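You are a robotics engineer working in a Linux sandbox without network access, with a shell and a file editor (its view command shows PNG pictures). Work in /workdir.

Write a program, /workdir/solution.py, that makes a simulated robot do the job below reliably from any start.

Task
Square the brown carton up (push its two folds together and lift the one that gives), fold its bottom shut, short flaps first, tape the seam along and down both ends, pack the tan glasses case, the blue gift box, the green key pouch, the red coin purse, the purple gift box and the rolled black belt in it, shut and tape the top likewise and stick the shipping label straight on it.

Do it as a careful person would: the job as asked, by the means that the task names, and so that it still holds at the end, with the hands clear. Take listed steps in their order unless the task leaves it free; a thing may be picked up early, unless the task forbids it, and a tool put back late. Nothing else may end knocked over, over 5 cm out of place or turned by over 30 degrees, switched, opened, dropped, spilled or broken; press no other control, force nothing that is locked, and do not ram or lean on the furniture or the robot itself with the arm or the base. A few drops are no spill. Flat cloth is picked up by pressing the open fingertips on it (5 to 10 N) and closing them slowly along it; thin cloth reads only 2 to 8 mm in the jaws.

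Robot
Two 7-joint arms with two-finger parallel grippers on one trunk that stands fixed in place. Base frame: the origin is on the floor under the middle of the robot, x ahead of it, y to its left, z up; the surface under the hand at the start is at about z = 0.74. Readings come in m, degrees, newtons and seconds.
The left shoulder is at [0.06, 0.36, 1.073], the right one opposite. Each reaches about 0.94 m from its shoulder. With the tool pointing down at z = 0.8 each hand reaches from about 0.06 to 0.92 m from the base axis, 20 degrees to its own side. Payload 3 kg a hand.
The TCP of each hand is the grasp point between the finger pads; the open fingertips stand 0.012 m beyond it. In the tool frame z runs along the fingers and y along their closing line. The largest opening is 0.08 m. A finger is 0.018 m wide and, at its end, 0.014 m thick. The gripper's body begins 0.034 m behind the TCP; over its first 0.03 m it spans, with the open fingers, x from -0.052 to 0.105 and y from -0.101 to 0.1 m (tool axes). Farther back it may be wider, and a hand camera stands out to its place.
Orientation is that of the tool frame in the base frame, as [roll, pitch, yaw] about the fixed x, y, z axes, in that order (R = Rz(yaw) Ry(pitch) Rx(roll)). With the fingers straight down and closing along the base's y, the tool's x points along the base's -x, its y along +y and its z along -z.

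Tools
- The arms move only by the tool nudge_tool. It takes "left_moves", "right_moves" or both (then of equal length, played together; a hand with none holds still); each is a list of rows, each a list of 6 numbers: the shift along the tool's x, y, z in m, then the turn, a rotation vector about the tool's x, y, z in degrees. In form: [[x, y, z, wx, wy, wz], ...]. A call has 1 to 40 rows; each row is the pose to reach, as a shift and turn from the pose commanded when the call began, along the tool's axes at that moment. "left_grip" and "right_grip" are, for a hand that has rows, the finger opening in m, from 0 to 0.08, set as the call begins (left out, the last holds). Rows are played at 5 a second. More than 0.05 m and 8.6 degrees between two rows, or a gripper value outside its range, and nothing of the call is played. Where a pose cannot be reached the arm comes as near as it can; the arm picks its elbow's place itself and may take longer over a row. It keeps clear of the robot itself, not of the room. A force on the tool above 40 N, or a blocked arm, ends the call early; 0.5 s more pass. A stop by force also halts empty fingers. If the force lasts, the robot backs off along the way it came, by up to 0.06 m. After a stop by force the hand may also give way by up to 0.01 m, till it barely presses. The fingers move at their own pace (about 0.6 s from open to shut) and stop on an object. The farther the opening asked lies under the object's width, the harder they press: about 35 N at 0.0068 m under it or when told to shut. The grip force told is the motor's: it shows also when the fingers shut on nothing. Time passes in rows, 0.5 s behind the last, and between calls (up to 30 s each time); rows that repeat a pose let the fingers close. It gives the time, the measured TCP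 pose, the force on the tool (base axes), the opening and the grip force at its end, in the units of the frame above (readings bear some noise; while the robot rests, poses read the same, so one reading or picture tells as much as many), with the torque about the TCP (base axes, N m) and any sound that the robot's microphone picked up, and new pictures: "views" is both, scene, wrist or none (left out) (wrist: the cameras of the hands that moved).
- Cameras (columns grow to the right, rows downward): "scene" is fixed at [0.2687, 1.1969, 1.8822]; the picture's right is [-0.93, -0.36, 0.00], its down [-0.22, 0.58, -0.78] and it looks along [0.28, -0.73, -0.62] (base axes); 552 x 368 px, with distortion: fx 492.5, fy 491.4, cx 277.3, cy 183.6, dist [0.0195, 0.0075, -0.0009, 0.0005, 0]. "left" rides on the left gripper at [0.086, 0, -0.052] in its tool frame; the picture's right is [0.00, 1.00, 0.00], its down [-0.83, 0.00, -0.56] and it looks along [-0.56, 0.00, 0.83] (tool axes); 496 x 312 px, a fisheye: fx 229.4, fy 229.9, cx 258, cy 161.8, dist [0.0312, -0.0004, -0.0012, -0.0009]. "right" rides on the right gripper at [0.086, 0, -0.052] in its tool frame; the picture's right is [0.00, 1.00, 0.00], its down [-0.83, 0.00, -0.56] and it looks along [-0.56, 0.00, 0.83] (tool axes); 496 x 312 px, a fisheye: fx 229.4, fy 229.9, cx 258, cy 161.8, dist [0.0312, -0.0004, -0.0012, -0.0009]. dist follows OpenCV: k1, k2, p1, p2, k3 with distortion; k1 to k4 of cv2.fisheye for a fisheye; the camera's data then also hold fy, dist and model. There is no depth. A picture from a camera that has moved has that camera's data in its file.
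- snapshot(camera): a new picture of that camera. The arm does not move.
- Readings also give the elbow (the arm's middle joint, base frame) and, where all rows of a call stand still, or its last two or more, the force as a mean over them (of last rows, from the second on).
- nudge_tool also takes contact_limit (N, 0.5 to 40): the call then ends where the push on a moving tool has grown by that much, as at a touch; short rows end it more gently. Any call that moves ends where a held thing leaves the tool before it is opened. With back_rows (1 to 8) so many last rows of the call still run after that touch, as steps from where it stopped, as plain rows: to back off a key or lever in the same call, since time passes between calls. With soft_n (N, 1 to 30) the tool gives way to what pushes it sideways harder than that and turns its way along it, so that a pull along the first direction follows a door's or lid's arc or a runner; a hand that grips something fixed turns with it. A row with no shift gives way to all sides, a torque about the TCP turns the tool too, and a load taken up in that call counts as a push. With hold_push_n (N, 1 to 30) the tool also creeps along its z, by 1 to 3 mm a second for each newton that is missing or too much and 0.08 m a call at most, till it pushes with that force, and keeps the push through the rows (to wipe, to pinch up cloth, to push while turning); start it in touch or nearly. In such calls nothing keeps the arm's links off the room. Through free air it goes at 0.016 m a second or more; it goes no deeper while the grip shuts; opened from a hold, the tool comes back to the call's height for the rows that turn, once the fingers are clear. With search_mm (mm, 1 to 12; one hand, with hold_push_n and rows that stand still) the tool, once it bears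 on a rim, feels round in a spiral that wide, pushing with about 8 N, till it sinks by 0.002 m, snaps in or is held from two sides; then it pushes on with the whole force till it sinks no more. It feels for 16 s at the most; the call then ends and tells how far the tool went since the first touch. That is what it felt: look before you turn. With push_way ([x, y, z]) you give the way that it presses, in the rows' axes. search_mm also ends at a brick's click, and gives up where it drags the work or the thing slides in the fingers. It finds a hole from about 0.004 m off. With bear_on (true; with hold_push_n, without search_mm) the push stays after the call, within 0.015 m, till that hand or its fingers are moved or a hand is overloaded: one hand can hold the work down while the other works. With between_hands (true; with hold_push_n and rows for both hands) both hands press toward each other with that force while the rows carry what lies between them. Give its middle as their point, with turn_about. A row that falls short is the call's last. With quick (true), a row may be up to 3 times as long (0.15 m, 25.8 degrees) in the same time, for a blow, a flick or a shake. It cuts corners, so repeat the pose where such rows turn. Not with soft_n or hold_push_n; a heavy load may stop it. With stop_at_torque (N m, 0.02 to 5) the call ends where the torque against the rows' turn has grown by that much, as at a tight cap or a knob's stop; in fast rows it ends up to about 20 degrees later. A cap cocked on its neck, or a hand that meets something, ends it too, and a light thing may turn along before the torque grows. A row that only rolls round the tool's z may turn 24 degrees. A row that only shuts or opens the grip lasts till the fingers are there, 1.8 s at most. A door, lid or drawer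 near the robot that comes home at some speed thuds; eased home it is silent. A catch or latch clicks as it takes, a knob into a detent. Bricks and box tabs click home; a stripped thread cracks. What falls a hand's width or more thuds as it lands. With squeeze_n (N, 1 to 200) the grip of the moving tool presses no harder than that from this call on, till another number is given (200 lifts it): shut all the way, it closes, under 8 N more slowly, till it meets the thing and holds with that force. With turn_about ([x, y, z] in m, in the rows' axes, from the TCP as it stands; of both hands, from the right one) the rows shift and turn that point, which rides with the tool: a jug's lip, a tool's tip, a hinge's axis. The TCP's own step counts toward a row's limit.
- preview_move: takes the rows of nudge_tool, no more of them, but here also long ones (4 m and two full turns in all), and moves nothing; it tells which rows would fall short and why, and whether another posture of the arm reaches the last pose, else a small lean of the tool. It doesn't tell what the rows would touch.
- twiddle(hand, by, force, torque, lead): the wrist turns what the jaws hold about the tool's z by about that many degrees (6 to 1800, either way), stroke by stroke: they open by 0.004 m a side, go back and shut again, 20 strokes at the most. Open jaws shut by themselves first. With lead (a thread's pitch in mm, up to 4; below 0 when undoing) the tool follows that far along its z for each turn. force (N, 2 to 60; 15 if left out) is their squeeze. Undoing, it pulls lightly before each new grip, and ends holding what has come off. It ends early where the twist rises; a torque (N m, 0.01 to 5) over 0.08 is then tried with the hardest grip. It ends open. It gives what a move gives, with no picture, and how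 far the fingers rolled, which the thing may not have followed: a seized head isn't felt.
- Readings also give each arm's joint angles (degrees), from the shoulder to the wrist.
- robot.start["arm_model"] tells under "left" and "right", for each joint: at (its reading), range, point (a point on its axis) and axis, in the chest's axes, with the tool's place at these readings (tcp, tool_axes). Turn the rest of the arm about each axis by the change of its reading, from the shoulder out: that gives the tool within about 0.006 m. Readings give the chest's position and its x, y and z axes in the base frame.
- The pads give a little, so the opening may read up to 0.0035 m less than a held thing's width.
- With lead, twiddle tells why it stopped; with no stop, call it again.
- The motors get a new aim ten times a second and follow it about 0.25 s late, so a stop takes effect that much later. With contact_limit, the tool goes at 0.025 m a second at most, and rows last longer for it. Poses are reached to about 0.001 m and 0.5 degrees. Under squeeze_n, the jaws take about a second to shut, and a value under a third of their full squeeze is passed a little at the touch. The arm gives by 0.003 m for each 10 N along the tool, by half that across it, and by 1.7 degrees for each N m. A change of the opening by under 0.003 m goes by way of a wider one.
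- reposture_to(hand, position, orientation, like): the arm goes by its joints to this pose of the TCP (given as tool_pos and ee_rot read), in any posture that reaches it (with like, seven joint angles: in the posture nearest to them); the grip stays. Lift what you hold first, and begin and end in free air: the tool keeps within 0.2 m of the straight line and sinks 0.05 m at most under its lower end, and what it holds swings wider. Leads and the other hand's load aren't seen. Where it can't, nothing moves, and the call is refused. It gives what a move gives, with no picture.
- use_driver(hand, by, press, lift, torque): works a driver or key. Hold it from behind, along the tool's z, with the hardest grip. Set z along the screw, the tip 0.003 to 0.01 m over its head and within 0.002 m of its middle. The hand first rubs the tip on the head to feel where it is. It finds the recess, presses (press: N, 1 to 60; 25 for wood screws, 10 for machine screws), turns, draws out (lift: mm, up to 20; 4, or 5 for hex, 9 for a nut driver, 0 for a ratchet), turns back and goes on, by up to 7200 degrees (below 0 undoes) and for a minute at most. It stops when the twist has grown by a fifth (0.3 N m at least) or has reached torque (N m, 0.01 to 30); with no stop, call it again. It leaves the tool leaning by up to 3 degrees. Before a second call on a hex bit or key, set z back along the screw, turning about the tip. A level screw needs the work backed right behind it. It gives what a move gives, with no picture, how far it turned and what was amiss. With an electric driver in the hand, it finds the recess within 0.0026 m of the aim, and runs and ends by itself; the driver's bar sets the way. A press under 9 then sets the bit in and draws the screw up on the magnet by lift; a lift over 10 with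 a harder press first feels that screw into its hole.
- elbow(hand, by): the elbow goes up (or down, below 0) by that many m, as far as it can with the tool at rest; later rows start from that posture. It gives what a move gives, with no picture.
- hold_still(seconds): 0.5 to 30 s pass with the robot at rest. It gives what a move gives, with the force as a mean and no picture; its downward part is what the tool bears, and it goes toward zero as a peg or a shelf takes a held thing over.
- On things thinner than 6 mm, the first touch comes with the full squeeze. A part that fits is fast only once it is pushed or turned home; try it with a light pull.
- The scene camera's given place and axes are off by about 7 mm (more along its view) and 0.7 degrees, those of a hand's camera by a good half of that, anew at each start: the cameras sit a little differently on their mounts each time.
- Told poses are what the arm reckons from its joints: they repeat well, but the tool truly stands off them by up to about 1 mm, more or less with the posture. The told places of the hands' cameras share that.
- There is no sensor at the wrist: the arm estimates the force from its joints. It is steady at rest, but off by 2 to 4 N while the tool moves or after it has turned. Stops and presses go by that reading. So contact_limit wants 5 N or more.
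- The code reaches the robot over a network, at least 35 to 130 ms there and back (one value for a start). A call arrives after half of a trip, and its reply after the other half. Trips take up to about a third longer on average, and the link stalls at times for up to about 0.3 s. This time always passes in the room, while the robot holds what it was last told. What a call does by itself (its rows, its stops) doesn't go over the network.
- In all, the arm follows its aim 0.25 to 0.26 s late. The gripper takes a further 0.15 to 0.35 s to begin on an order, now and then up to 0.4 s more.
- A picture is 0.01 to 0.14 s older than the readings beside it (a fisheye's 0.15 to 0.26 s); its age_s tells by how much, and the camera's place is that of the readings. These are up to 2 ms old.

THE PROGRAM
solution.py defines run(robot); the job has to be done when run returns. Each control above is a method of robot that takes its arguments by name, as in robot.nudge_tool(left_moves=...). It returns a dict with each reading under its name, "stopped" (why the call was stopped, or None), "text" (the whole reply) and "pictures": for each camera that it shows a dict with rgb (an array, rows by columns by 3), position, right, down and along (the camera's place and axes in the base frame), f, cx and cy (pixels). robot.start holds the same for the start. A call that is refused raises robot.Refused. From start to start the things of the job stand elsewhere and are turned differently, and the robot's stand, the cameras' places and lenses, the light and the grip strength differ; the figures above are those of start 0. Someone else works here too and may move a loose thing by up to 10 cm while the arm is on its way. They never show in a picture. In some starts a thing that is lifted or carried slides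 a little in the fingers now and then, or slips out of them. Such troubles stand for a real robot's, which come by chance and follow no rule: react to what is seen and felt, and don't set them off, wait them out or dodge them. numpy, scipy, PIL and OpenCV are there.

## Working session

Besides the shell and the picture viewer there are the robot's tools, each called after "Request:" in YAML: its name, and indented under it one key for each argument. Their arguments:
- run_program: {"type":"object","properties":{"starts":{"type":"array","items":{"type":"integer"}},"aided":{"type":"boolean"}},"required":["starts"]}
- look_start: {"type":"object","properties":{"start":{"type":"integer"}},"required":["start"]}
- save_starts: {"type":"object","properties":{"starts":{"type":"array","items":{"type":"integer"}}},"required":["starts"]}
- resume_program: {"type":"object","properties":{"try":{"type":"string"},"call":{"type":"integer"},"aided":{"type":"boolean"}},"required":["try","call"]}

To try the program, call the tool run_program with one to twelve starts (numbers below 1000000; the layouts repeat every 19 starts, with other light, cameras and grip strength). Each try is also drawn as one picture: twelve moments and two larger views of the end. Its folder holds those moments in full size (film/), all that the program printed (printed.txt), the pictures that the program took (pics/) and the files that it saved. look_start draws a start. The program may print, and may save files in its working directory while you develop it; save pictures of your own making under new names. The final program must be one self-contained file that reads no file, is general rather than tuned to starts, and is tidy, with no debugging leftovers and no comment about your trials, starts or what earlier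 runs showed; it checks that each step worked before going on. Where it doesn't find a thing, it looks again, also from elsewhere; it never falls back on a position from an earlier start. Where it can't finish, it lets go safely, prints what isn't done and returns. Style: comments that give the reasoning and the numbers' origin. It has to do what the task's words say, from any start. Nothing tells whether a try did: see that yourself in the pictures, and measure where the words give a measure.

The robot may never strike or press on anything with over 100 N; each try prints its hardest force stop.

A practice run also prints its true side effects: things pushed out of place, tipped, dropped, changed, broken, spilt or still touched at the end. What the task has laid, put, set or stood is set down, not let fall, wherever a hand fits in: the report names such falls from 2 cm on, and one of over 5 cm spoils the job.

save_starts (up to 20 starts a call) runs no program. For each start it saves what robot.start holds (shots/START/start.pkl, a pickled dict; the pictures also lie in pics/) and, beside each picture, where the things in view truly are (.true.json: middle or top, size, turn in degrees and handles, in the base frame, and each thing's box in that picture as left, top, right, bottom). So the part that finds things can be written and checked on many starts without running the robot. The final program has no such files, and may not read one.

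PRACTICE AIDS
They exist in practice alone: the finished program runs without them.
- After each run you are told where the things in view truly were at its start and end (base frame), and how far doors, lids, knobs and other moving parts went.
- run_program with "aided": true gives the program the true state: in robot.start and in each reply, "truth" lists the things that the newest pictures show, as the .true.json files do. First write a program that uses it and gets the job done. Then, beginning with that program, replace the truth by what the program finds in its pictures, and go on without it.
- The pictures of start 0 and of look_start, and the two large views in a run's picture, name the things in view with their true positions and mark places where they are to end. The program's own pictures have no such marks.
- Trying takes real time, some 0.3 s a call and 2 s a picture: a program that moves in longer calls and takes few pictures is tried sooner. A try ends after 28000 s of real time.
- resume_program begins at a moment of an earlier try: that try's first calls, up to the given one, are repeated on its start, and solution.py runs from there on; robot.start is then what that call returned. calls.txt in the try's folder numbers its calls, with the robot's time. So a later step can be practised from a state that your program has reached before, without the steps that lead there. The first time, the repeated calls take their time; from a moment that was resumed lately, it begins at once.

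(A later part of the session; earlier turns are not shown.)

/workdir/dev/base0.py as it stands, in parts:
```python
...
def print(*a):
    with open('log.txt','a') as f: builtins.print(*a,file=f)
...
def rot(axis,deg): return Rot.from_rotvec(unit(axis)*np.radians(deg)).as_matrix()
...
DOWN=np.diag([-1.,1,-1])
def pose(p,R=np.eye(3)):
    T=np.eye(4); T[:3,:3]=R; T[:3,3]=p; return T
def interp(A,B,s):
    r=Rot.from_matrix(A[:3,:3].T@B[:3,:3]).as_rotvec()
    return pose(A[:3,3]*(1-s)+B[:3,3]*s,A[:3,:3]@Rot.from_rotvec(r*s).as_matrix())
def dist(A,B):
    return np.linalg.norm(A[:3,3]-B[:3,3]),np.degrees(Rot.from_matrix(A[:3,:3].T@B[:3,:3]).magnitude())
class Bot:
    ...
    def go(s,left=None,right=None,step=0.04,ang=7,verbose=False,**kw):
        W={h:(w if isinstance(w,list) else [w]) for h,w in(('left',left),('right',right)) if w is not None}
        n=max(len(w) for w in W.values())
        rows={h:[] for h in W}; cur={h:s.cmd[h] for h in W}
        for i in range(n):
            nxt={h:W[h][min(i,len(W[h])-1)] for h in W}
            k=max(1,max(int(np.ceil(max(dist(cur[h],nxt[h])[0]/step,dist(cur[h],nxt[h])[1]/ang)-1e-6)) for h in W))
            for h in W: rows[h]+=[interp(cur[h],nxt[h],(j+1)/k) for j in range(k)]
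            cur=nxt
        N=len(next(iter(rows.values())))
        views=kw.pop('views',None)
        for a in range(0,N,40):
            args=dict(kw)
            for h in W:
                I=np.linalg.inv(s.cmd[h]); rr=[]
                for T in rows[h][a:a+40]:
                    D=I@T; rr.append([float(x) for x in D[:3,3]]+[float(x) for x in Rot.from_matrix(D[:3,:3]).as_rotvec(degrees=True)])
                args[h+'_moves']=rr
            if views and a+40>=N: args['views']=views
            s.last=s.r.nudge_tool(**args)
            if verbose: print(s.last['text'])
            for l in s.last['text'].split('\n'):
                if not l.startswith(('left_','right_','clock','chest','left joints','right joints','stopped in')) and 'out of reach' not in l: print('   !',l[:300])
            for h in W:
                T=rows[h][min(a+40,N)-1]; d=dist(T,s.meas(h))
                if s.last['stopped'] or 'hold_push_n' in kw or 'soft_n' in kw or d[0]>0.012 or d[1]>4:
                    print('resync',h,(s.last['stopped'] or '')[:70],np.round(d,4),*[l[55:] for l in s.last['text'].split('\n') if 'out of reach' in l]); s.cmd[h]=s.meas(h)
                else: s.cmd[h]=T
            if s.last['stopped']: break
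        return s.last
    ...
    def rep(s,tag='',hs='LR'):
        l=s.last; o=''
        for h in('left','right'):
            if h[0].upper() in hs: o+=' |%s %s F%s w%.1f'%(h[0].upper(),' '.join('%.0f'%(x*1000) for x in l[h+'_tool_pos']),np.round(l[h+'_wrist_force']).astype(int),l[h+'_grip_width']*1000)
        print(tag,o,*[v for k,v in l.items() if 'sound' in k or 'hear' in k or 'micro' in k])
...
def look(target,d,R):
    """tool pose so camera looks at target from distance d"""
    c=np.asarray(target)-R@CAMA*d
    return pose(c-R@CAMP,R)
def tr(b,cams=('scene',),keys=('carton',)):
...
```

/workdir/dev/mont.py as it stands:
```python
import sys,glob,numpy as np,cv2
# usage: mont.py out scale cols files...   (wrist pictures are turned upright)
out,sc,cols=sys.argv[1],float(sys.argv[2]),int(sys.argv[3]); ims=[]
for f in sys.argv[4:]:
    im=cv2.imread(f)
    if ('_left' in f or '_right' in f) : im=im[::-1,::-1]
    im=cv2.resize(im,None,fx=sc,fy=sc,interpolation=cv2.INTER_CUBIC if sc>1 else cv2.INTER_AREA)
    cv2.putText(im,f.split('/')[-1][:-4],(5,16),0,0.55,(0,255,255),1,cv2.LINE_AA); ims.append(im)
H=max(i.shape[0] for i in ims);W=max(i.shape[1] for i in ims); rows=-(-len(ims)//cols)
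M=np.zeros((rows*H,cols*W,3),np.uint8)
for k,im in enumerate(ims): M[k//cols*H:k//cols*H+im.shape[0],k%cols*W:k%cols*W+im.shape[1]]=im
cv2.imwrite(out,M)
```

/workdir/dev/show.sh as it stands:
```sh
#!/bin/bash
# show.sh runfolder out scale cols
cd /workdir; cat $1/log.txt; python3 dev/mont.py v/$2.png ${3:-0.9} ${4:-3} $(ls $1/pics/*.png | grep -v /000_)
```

View /workdir/v/a.png

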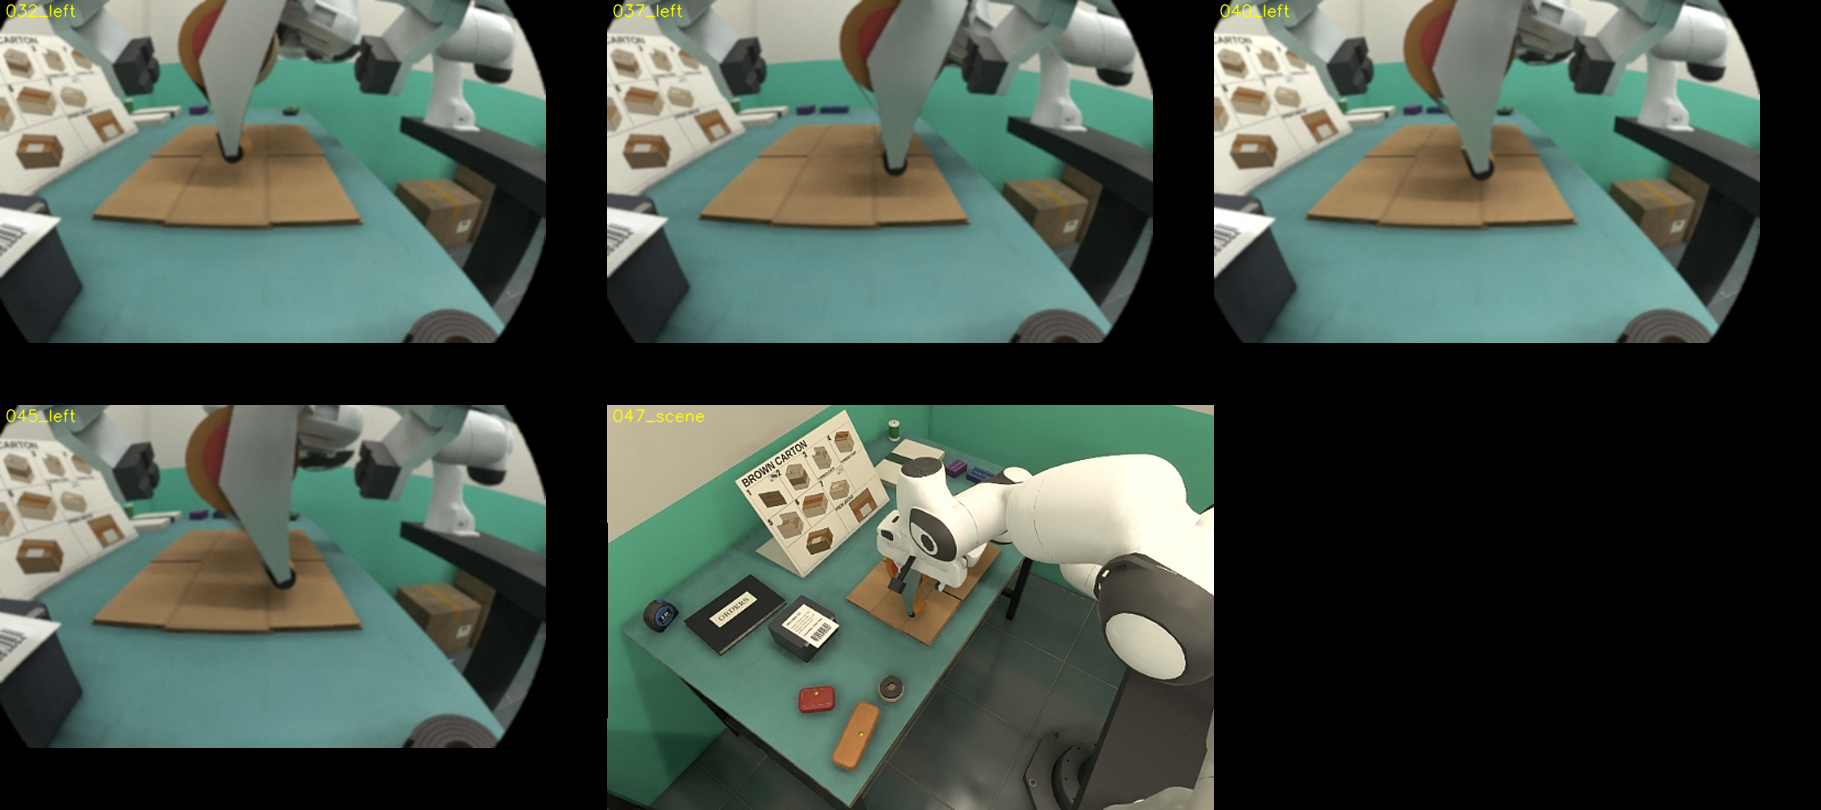

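```bash
cd /workdir; cat >> dev/base0.py <<'E'
LIM=np.array([[-164,164],[-99,99],[-164,164],[6,174],[-164,164],[-33,179],[-209,119]],float)
LINK=np.array([[0,0,0],[0,0,0],[0,0,0],[0.0825,0,0.316],[-0.0825,0,0.384],[0,0,0],[-0.088,0,0]])
def fk(h,q):
    s=1 if h=='right' else -1
    p=np.array([0.06,-0.36*s,1.073]); R=np.eye(3); P=[];A=[]
    for i in range(7):
        p=p+R@LINK[i]; a=np.radians(q[i])
        if i%2:
            A.append(R[:,1]); c,n=np.cos(a),np.sin(a); R=R@np.array([[c,0,n],[0,1,0],[-n,0,c]])
        else:
            A.append(s*R[:,2]); c,n=np.cos(a),s*np.sin(a); R=R@np.array([[c,-n,0],[n,c,0],[0,0,1]])
        P.append(p)
    return pose(p+0.207*R[:,2],R),np.array(P),np.array(A)
def ik(h,T,q,it=30,centre=0.0):
    q=np.array(q,float)
    for k in range(it):
        F,P,A=fk(h,q)
        e=np.r_[T[:3,3]-F[:3,3],0.3*Rot.from_matrix(T[:3,:3]@F[:3,:3].T).as_rotvec()]
        if np.abs(e).max()<1e-4 and (not centre or k>it*0.7): break
        J=np.vstack([np.cross(A,F[:3,3]-P).T,0.3*A.T])
        Ji=J.T@np.linalg.inv(J@J.T+1e-4*np.eye(6)); dq=Ji@e
        if centre and k<=it*0.7:
            u=(q-LIM.mean(1))/(np.diff(LIM)[:,0]/2); dq+=(np.eye(7)-Ji@J)@(-centre*u**3)
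        dq*=min(1,0.3/(np.abs(dq).max()+1e-9))
        q=np.clip(q+np.degrees(dq),LIM[:,0],LIM[:,1])
    return q,np.linalg.norm(e)
def track(h,q,W):
    A=fk(h,q)[0]; worst=0; mar=999
    for B in W:
        d=dist(A,B); k=max(1,int(np.ceil(max(d[0]/0.03,d[1]/6))))
        for j in range(k):
            q,e=ik(h,interp(A,B,(j+1)/k),q); worst=max(worst,e); mar=min(mar,np.abs(q[:,None]-LIM).min())
        A=B
    return q,worst,mar
E
cat > /tmp/m.py <<'E'
exec(open('dev/base0.py').read()); del print
np.set_printoptions(precision=3,suppress=True,linewidth=150)
print(fk('right',[-13.0, 40.6, 20.3, 88.1, 81.3, 79.9, 53.4])[0]); print(fk('left',[7.2, 60.6, 19.4, 76.8, 9.1, 37.8, -80.9])[0][:3,3])
q0=[-1.8, 23.2, 1.3, 105.2, -0.6, 51.9, -0.3]
print(track('right',q0,[pose([0.6,-0.2,0.95],rot(Z,30)@DOWN),pose([0.75,-0.13,1.05],np.array([Z,X,Y]).T)]))
NOSE=np.array([-0.196,-0.034,0]);RG=np.array([Z,-Y,X]).T
def G(p,a=0,yaw=90):
    R=rot(Z,yaw)@rot(X,a)@RG
    return pose(np.array(p)-R@NOSE,R)
q=q0
for T in [G([0.7,-0.1,0.85],-30),G([0.735,0.07,0.76],-30),G([0.65,0.07,0.76],-30),G([0.735,0.07,0.76],0),G([0.65,0.07,0.76],0)]:
    q,e,m=track('right',q,[T]); print(q.round(),round(e,4),m)
E
python3 /tmp/m.py
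cat > dev/e2.py <<'E'
NOSE=np.array([-0.196,-0.034,0])
def run(robot):
    b=Bot(robot)
    RG=np.array([Z,-Y,X]).T
    def G(p,a=0,yaw=90):
        R=rot(Z,yaw)@rot(X,a)@RG
        return pose(np.array(p)-R@NOSE,R)
    b.go(right=pose([0.70,-0.367,0.86],DOWN),left=look([0.70,0.07,0.77],0.24,rot(Z,-90)@rot(Y,-15)@DOWN),right_grip=0.05)
    b.go(right=pose([0.70,-0.367,0.769],DOWN))
    b.go(right=[b.cmd['right']]*3,right_grip=0)
    b.go(right=[pose([0.70,-0.367,0.95],DOWN),G([0.7,-0.1,0.85],-30)]); b.rep()
    y=0.07
    for a,z in ((-30,0.755),(0,0.755)):
        b.go(right=G([0.735,y,0.8],a)); b.go(right=[G([0.735,y,0.77],a),G([0.735,y,z],a)],step=0.005); b.rep('a%d'%a,'R'); print(b.last['right_joint angles'])
        b.go(right=G([0.70,y,z],a),step=0.005); b.rep('','R')
        b.go(right=G([0.66,y,z],a),step=0.005); b.rep('','R')
        b.go(right=G([0.65,y,0.79],a),step=0.005); b.rep('','R'); tr(b,('left',),('tape',))
E
cat dev/base0.py dev/e2.py > solution.py
```

```text
[[-0.002  1.     0.004  0.75 ]
 [-0.001 -0.004  1.    -0.131]
 [ 1.     0.002  0.001  1.05 ]
 [ 0.     0.     0.     1.   ]]
[0.748 0.043 0.766]
(array([-12.536,  40.634,  19.791,  87.901,  81.38 ,  80.199,  53.615]), np.float64(5.576931631170928e-06), np.float64(50.98038070722575))
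[-15.  24.  23. 115.  89.  79.  12.] 0.0 58.5679010753059
[ 1. 47. 27. 94. 93. 63.  8.] 0.0 52.06229662238949
[ -2.  37.  30. 112. 101.  63.  -2.] 0.0 55.41933272079164
[ 6. 62. 22. 65. 84. 65. 53.] 0.0 37.05152304096571
[ 1. 48. 27. 91. 91. 62. 40.] 0.0001 42.35112334554862
```

Request:
run_program:
  starts: [2]
  aided: true

```text
start 2: the program ran to its end; ended at 33 s after 16 calls; force stops 0; side effects: order gun is still touched; picture: runs/011_start2/film.png
truly, at the start (base frame, m): brown carton middle [0.738, 0.035, 0.742], turned -90.0 degrees; tan glasses case middle [0.737, 0.368, 0.756], turned 106.0 degrees; brown carton inside top [0.693, 0.035, 0.828], turned -90.0 degrees; blue gift box middle [0.707, -0.547, 0.751], turned -17.0 degrees; green key pouch middle [0.595, -0.501, 0.751], turned 97.0 degrees; red coin purse middle [0.735, 0.24, 0.752], turned -167.0 degrees; purple gift box middle [0.88, -0.517, 0.754], turned 151.0 degrees; rolled black belt middle [0.64, 0.277, 0.755], turned 103.0 degrees; shipping label middle [0.848, 0.3, 0.815], turned -90.0 degrees; brown carton right bottom flap middle [0.648, -0.17, 0.745], turned to -0.0 degrees (shut 90.0, open 0.0); brown carton back bottom flap middle [0.644, -0.135, 0.752], turned to 0.0 degrees (shut 90.0, open 0.0); brown carton left bottom flap middle [0.648, 0.07, 0.749], turned to 0.0 degrees (shut 90.0, open 0.0); brown carton back wall middle [0.738, -0.135, 0.752], turned to 178.0 degrees (shut 90.0, open 0.0); brown carton front bottom flap middle [0.644, 0.035, 0.742], turned to 0.0 degrees (shut 90.0, open 0.0); red tape gun middle [0.752, -0.35, 0.769], turned 0.0 degrees; brown carton left wall middle [0.738, 0.07, 0.749], turned to 2.0 degrees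 (shut 90.0, open 0.0)
truly, at the end (base frame, m): brown carton middle [0.738, 0.035, 0.742], turned -90.0 degrees; tan glasses case middle [0.737, 0.368, 0.756], turned 106.0 degrees; green key pouch middle [0.595, -0.501, 0.751], turned 97.0 degrees; red coin purse middle [0.735, 0.24, 0.752], turned -167.0 degrees; rolled black belt middle [0.64, 0.277, 0.755], turned 103.0 degrees; shipping label middle [0.848, 0.3, 0.815], turned -90.0 degrees; red tape gun middle [0.701, 0.071, 0.934], turned 157.0 degrees; brown carton left wall middle [0.738, 0.07, 0.749], turned to 2.0 degrees (shut 90.0, open 0.0); brown carton left bottom flap middle [0.648, 0.07, 0.748], turned to 0.3 degrees (shut 90.0, open 0.0); brown carton front bottom flap middle [0.644, 0.035, 0.742], turned to 0.0 degrees (shut 90.0, open 0.0); brown carton left top flap middle [0.828, 0.07, 0.749], turned to 0.0 degrees (shut 90.0, open 0.0); brown carton front top flap middle [0.832, 0.035, 0.742], turned to 0.0 degrees (shut 90.0, open 0.0); label feeder middle [0.874, 0.3, 0.777], turned -90.0 degrees; brown carton back bottom flap middle [0.644, -0.135, 0.752], turned to 0.0 degrees (shut 90.0, open 0.0); brown carton back wall middle [0.738, -0.135, 0.752], turned to 178.0 degrees (shut 90.0, open 0.0); brown carton back top flap middle [0.832, -0.135, 0.752], turned to 0.0 degrees (shut 90.0, open 0.0)
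truly, parts that move: brown carton right bottom flap turns from 90 (shut) to 0 (open) degrees: -0 at the start, -0 to -0 on the way, -0 at the end; brown carton back bottom flap turns from 90 (shut) to 0 (open) degrees: 0 at the start, 0 to 0 on the way, 0 at the end; brown carton left bottom flap turns from 90 (shut) to 0 (open) degrees: 0 at the start, 0 to 0.3 on the way, 0.3 at the end; brown carton back wall turns from 90 (shut) to 0 (open) degrees: 178 at the start, 178 to 178 on the way, 178 at the end; brown carton front bottom flap turns from 90 (shut) to 0 (open) degrees: 0 at the start, 0 to 0 on the way, 0 at the end; brown carton left wall turns from 90 (shut) to 0 (open) degrees: 2 at the start, 2 to 2 on the way, 2 at the end; brown carton left top flap turns from 90 (shut) to 0 (open) degrees: 0 at the start, 0 to 0 on the way, 0 at the end; brown carton front top flap turns from 90 (shut) to 0 (open) degrees: 0 at the start, 0 to 0 on the way, 0 at the end
```

```bash
cd /workdir; dev/show.sh runs/011_start2 a 1.3 2
```

```text
  |L 700 155 898 F[ 0 -6  7] w80.0 |R 631 -100 1037 F[ 2  4 -6] w21.8
a-30  |R 666 71 945 F[2 4 0] w21.8
[1.3, 47.2, 26.7, 94.2, 93.3, 62.6, 7.0]
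  |R 632 72 945 F[4 4 2] w21.8
  |R 592 71 945 F[4 5 0] w21.8
  |R 581 70 976 F[ 4  4 -6] w21.8
   TRUTH red tape gun [0.622, 0.071, 0.941] yaw 0.0 tilt 90
a0  |R 770 70 955 F[3 3 3] w21.8
[5.6, 62.6, 23.8, 64.8, 83.0, 64.0, 53.2]
  |R 735 71 955 F[3 4 3] w21.8
  |R 695 71 955 F[4 4 4] w21.8
  |R 684 70 986 F[ 2  3 -6] w21.8
   TRUTH red tape gun [0.701, 0.071, 0.934] yaw 155.0 tilt 90
```

View /workdir/v/a.png

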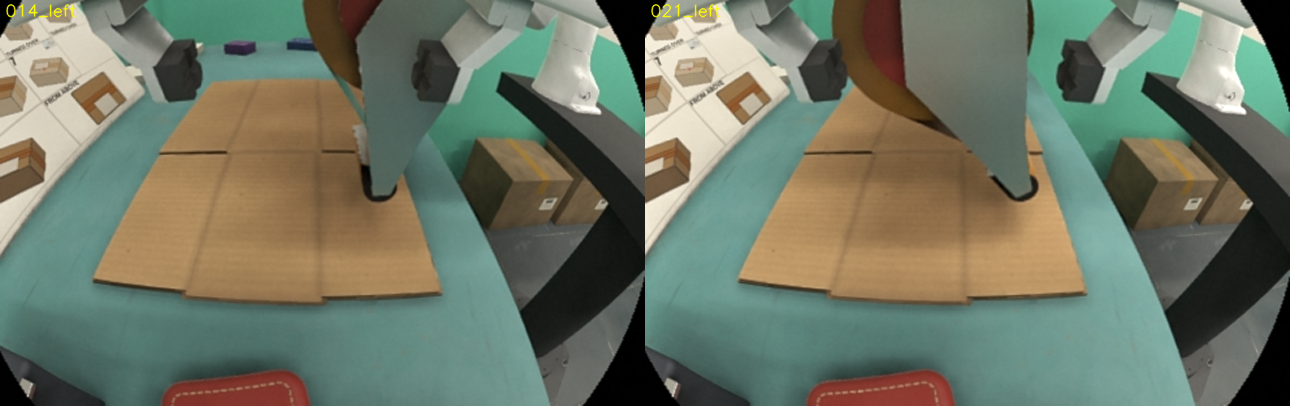

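```bash
cd /workdir
cat > dev/e2.py <<'E'
def run(robot):
    b=Bot(robot); k=robot.start['left_tool_pos'][1]
    y0,top={0.2195:(0.05,90),0.3701:(0.05,120),0.3692:(0.15,150)}[k]
    x=0.73; A,B=0.236,0.166
    def tl(y,z,t):
        R=rot(X,-t)@rot(Z,-90)@DOWN; return pose(np.array([x,y,z])-R@np.array([-0.009,0,0.008]),R)
    def tR(y,z,t):
        R=rot(X,t)@rot(Z,90)@DOWN; return pose(np.array([x,y,z])-R@np.array([-0.009,0,0.004]),R)
    yl=0.156+y0; yr=-0.257+y0
    b.go(left=tl(yl+0.006,0.9,0),right=tR(yr-0.006,0.9,-10),left_grip=0.04,right_grip=0.04); b.rep()
    b.go(left=tl(yl+0.006,0.747,0),right=tR(yr-0.006,0.751,-10),step=0.015); b.rep()
    def P(th,back=False):
        be=np.interp(th,[0,50,90,120,150],[0,0,22,42,65])
        if back: be=np.interp(th,[90,top+1],[0,np.interp(top,[0,50,90,120,150],[0,0,22,42,65])])
        ps=np.radians(180-th+be); bb=np.radians(be)
        yB=yl-0.004-A+np.interp(th,[0,90],[0,-0.03]); zB=0.745
        L=(yB+A*np.cos(bb)+0.003,zB+0.002+A*np.sin(bb)); Rr=(yB+B*np.cos(ps)-0.003,zB+B*np.sin(ps))
        tL=np.clip(th-be-42,0,45); tL=min(tL,20+be)
        return tl(*L,tL),tR(*Rr,max(-10,be-42))
    p=2
    for th in [t for t in(20,45,70,90,120,150) if t<=top]:
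        W=[P(a) for a in np.linspace(p,th,10)[1:]]; p=th
        b.go(left=[w[0] for w in W],right=[w[1] for w in W],step=0.01); b.rep(str(th))
        tr(b,('scene',),('wall',))
    for th in [t for t in(120,90,70,45,20,5) if t<top]:
        W=[P(a,True) for a in np.linspace(p,th,10)[1:]]; p=th
        b.go(left=[w[0] for w in W],right=[w[1] for w in W],step=0.01); b.rep(str(th))
        tr(b,('scene',),('wall',))
E
sed -i 's/or d\[0\]>0.012 or d\[1\]>4/or (h+" hand out of reach") in s.last["text"]/' dev/base0.py
cat dev/base0.py dev/e2.py > solution.py
```

```text
(no output)
```

Request:
run_program:
  starts: [18,11]
  aided: true

```text
start 18: the program ran to its end; ended at 34 s after 22 calls; force stops 0; side effects: order carton back is still touched; order carton left is still touched; picture: runs/012_start18/film.png
truly, at the start (base frame, m): brown carton middle [0.738, 0.085, 0.742], turned -90.0 degrees; tan glasses case middle [0.811, 0.472, 0.756], turned -163.0 degrees; brown carton inside top [0.693, 0.085, 0.828], turned -90.0 degrees; blue gift box middle [0.788, -0.481, 0.751], turned 73.0 degrees; green key pouch middle [0.625, -0.495, 0.751], turned 34.0 degrees; red coin purse middle [0.627, 0.459, 0.752], turned -164.0 degrees; purple gift box middle [0.894, -0.499, 0.754], turned -22.0 degrees; rolled black belt middle [0.625, 0.331, 0.755], turned 91.0 degrees; shipping label middle [0.848, 0.35, 0.815], turned -90.0 degrees; brown carton back bottom flap middle [0.644, -0.085, 0.752], turned to 0.0 degrees (shut 90.0, open 0.0); brown carton back wall middle [0.738, -0.085, 0.752], turned to 178.0 degrees (shut 90.0, open 0.0); brown carton front bottom flap middle [0.644, 0.085, 0.742], turned to 0.0 degrees (shut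 90.0, open 0.0); red tape gun middle [0.752, -0.3, 0.769], turned 0.0 degrees; brown carton left bottom flap middle [0.648, 0.12, 0.749], turned to 0.0 degrees (shut 90.0, open 0.0); brown carton back top flap middle [0.832, -0.085, 0.752], turned to 0.0 degrees (shut 90.0, open 0.0); label feeder middle [0.874, 0.35, 0.777], turned -90.0 degrees
truly, at the end (base frame, m): brown carton middle [0.739, 0.083, 0.742], turned -90.0 degrees; tan glasses case middle [0.811, 0.472, 0.756], turned -163.0 degrees; brown carton inside top [0.694, 0.083, 0.828], turned -90.0 degrees; blue gift box middle [0.788, -0.481, 0.751], turned 73.0 degrees; green key pouch middle [0.625, -0.495, 0.751], turned 34.0 degrees; red coin purse middle [0.627, 0.459, 0.752], turned -164.0 degrees; purple gift box middle [0.894, -0.499, 0.754], turned -22.0 degrees; rolled black belt middle [0.625, 0.331, 0.755], turned 91.0 degrees; shipping label middle [0.848, 0.35, 0.815], turned -90.0 degrees; brown carton left wall middle [0.739, 0.118, 0.749], turned to 2.0 degrees (shut 90.0, open 0.0); brown carton right wall middle [0.738, -0.122, 0.745], turned to 2.0 degrees (shut 90.0, open 0.0); red tape gun middle [0.752, -0.3, 0.769], turned 0.0 degrees; brown carton left bottom flap middle [0.649, 0.119, 0.749], turned to 0.0 degrees (shut 90.0, open 0.0); brown carton right bottom flap middle [0.648, -0.121, 0.745], turned to -0.0 degrees (shut 90.0, open 0.0); brown carton back wall middle [0.738, -0.087, 0.752], turned to 178.0 degrees (shut 90.0, open 0.0); brown carton left top flap middle [0.829, 0.118, 0.749], turned to 0.0 degrees (shut 90.0, open 0.0)
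truly, parts that move: brown carton back bottom flap turns from 90 (shut) to 0 (open) degrees: 0 at the start, 0 to 0.1 on the way, 0.1 at the end; brown carton back wall turns from 90 (shut) to 0 (open) degrees: 178 at the start, 178 to 178 on the way, 178 at the end; brown carton front bottom flap turns from 90 (shut) to 0 (open) degrees: 0 at the start, 0 to 0.1 on the way, 0.1 at the end; brown carton left bottom flap turns from 90 (shut) to 0 (open) degrees: 0 at the start, 0 to 0 on the way, 0 at the end; brown carton back top flap turns from 90 (shut) to 0 (open) degrees: 0 at the start, 0 to 0 on the way, 0 at the end; brown carton left wall turns from 90 (shut) to 0 (open) degrees: 2 at the start, 2 to 2 on the way, 2 at the end; brown carton left top flap turns from 90 (shut) to 0 (open) degrees: 0 at the start, 0 to 0 on the way, 0 at the end; brown carton front top flap turns from 90 (shut) to 0 (open) degrees: 0 at the start, 0 to 0 on the way, 0 at the end

start 11: the program ran to its end; ended at 42 s after 26 calls; force stops 0; side effects: order carton back is still touched; order carton left is still touched; picture: runs/012_start11/film.png
truly, at the start (base frame, m): tan glasses case middle [0.602, 0.573, 0.756], turned 57.0 degrees; brown carton inside top [0.693, 0.185, 0.828], turned -90.0 degrees; blue gift box middle [0.793, -0.341, 0.751], turned 30.0 degrees; green key pouch middle [0.672, -0.406, 0.751], turned -81.0 degrees; red coin purse middle [0.743, 0.367, 0.752], turned 148.0 degrees; purple gift box middle [0.914, -0.332, 0.754], turned 66.0 degrees; rolled black belt middle [0.618, 0.445, 0.755], turned -17.0 degrees; shipping label middle [0.848, 0.45, 0.815], turned -90.0 degrees; brown carton left bottom flap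 middle [0.648, 0.22, 0.749], turned to 0.0 degrees (shut 90.0, open 0.0); brown carton front bottom flap middle [0.644, 0.185, 0.742], turned to 0.0 degrees (shut 90.0, open 0.0); brown carton back bottom flap middle [0.644, 0.015, 0.752], turned to 0.0 degrees (shut 90.0, open 0.0); red tape gun middle [0.752, -0.2, 0.769], turned 0.0 degrees; brown carton left wall middle [0.738, 0.22, 0.749], turned to 2.0 degrees (shut 90.0, open 0.0); brown carton back wall middle [0.738, 0.015, 0.752], turned to 178.0 degrees (shut 90.0, open 0.0); brown carton left top flap middle [0.828, 0.22, 0.749], turned to 0.0 degrees (shut 90.0, open 0.0); label feeder middle [0.874, 0.45, 0.777], turned -90.0 degrees
truly, at the end (base frame, m): tan glasses case middle [0.602, 0.573, 0.756], turned 57.0 degrees; brown carton inside top [0.693, 0.183, 0.828], turned -90.0 degrees; blue gift box middle [0.793, -0.341, 0.751], turned 30.0 degrees; green key pouch middle [0.672, -0.406, 0.751], turned -81.0 degrees; red coin purse middle [0.746, 0.368, 0.752], turned 152.0 degrees; purple gift box middle [0.914, -0.332, 0.754], turned 66.0 degrees; rolled black belt middle [0.618, 0.445, 0.755], turned -17.0 degrees; shipping label middle [0.848, 0.45, 0.815], turned -90.0 degrees; brown carton left wall middle [0.738, 0.218, 0.749], turned to 2.0 degrees (shut 90.0, open 0.0); brown carton right wall middle [0.737, -0.022, 0.745], turned to 2.0 degrees (shut 90.0, open 0.0); red tape gun middle [0.752, -0.2, 0.769], turned 0.0 degrees; brown carton left bottom flap middle [0.648, 0.218, 0.748], turned to 0.0 degrees (shut 90.0, open 0.0); brown carton right bottom flap middle [0.647, -0.022, 0.745], turned to -0.0 degrees (shut 90.0, open 0.0); brown carton back wall middle [0.737, 0.013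, 0.752], turned to 178.0 degrees (shut 90.0, open 0.0); brown carton left top flap middle [0.828, 0.217, 0.749], turned to 0.0 degrees (shut 90.0, open 0.0); brown carton back bottom flap middle [0.643, 0.013, 0.752], turned to 0.0 degrees (shut 90.0, open 0.0)
truly, parts that move: brown carton left bottom flap turns from 90 (shut) to 0 (open) degrees: 0 at the start, 0 to 0 on the way, 0 at the end; brown carton front bottom flap turns from 90 (shut) to 0 (open) degrees: 0 at the start, 0 to 0.1 on the way, 0.1 at the end; brown carton back bottom flap turns from 90 (shut) to 0 (open) degrees: 0 at the start, 0 to 0 on the way, 0 at the end; brown carton left wall turns from 90 (shut) to 0 (open) degrees: 2 at the start, 2 to 2 on the way, 2 at the end; brown carton back wall turns from 90 (shut) to 0 (open) degrees: 178 at the start, 178 to 178 on the way, 178 at the end; brown carton left top flap turns from 90 (shut) to 0 (open) degrees: 0 at the start, 0 to 0 on the way, 0 at the end; brown carton back top flap turns from 90 (shut) to 0 (open) degrees: 0 at the start, 0 to 0 on the way, 0 at the end; brown carton front top flap turns from 90 (shut) to 0 (open) degrees: 0 at the start, 0 to 0 on the way, 0 at the end
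```

```bash
cd /workdir; cat runs/012_start18/log.txt; dev/show.sh runs/012_start11 a 0.7 4
```

```text
  |L 730 220 909 F[ 1  2 -2] w40.0 |R 730 -221 905 F[2 2 4] w40.0
  |L 730 221 755 F[ 1  2 -1] w40.0 |R 730 -221 757 F[3 2 4] w40.0
20  |L 730 207 755 F[ 2  1 -2] w40.0 |R 730 -208 807 F[1 2 5] w40.0
   TRUTH left wall=2; back wall=178
45  |L 730 199 755 F[ 1  3 -2] w40.0 |R 730 -177 868 F[2 1 4] w40.0
   TRUTH left wall=2; back wall=178
70  |L 730 188 797 F[ 3  1 -4] w40.0 |R 730 -154 892 F[3 1 5] w40.0
   TRUTH left wall=2; back wall=178
90  |L 730 169 838 F[ 2  2 -2] w40.0 |R 730 -137 904 F[2 0 4] w40.0
   TRUTH left wall=2; back wall=178
120  |L 730 126 906 F[ 2  0 -2] w40.0 |R 730 -110 911 F[2 2 4] w40.0
   TRUTH left wall=2; back wall=178
90  |L 731 186 760 F[-3  4 14] w40.6 |R 729 -76 916 F[2 1 4] w40.0
   TRUTH left wall=2; back wall=178
70  |L 732 191 758 F[ 2 -1 10] w40.0 |R 730 -126 906 F[1 1 4] w40.0
   TRUTH left wall=2; back wall=178
45  |L 731 198 759 F[1 0 6] w40.0 |R 730 -177 868 F[2 1 6] w40.0
   TRUTH left wall=2; back wall=178
20  |L 731 204 759 F[ 4 -2  4] w39.9 |R 730 -208 808 F[2 1 5] w40.0
   TRUTH left wall=2; back wall=178
5  |L 731 209 760 F[ 3 -2  3] w39.9 |R 730 -212 767 F[1 0 9] w40.2
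   TRUTH left wall=2; back wall=178
  |L 730 321 909 F[-2 -4 -2] w40.0 |R 730 -122 906 F[-1 -6  0] w40.0
  |L 731 319 760 F[-1 -4 -4] w40.0 |R 730 -122 757 F[-1 -7  0] w40.0
20  |L 730 307 754 F[-1 -4 -3] w40.0 |R 730 -108 808 F[-2 -7  0] w40.0
   TRUTH left wall=2; back wall=178
45  |L 730 299 755 F[-1 -5 -2] w40.0 |R 730 -77 868 F[-1 -6 -1] w40.0
   TRUTH left wall=2; back wall=178
70  |L 730 288 797 F[-1 -4 -4] w40.0 |R 730 -54 893 F[-1 -8  0] w40.0
   TRUTH left wall=2; back wall=178
90  |L 730 270 839 F[-1 -6 -5] w40.0 |R 730 -38 904 F[-2 -6  1] w40.0
   TRUTH left wall=2; back wall=178
120  |L 730 227 906 F[ 0 -5 -5] w40.0 |R 730 -11 911 F[ 0 -7  1] w40.0
   TRUTH left wall=2; back wall=178
150  |L 730 151 960 F[ 0 -4 -6] w40.0 |R 730 9 911 F[-1 -6  1] w40.0
   TRUTH back wall=178; left wall=2
120  |L 730 251 871 F[ 0 -5 -5] w40.0 |R 730 18 916 F[ 0 -8  0] w40.0
   TRUTH left wall=2; back wall=178
90  |L 731 286 760 F[-6 -6 14] w39.9 |R 730 24 917 F[-1 -8  0] w40.0
   TRUTH left wall=2; back wall=178
70  |L 732 291 759 F[-1 -8  9] w40.0 |R 730 -26 907 F[-1 -7  1] w40.0
   TRUTH left wall=2; back wall=178
45  |L 731 298 759 F[-3 -7  4] w40.0 |R 730 -78 868 F[-1 -8  1] w40.0
   TRUTH left wall=2; back wall=178
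20  |L 731 305 760 F[-1 -8  5] w39.9 |R 730 -108 807 F[-1 -6  1] w40.0
   TRUTH left wall=2; back wall=178
5  |L 731 309 760 F[ 0 -9  5] w40.0 |R 730 -112 767 F[-2 -9  4] w40.0
   TRUTH left wall=2; back wall=178
```

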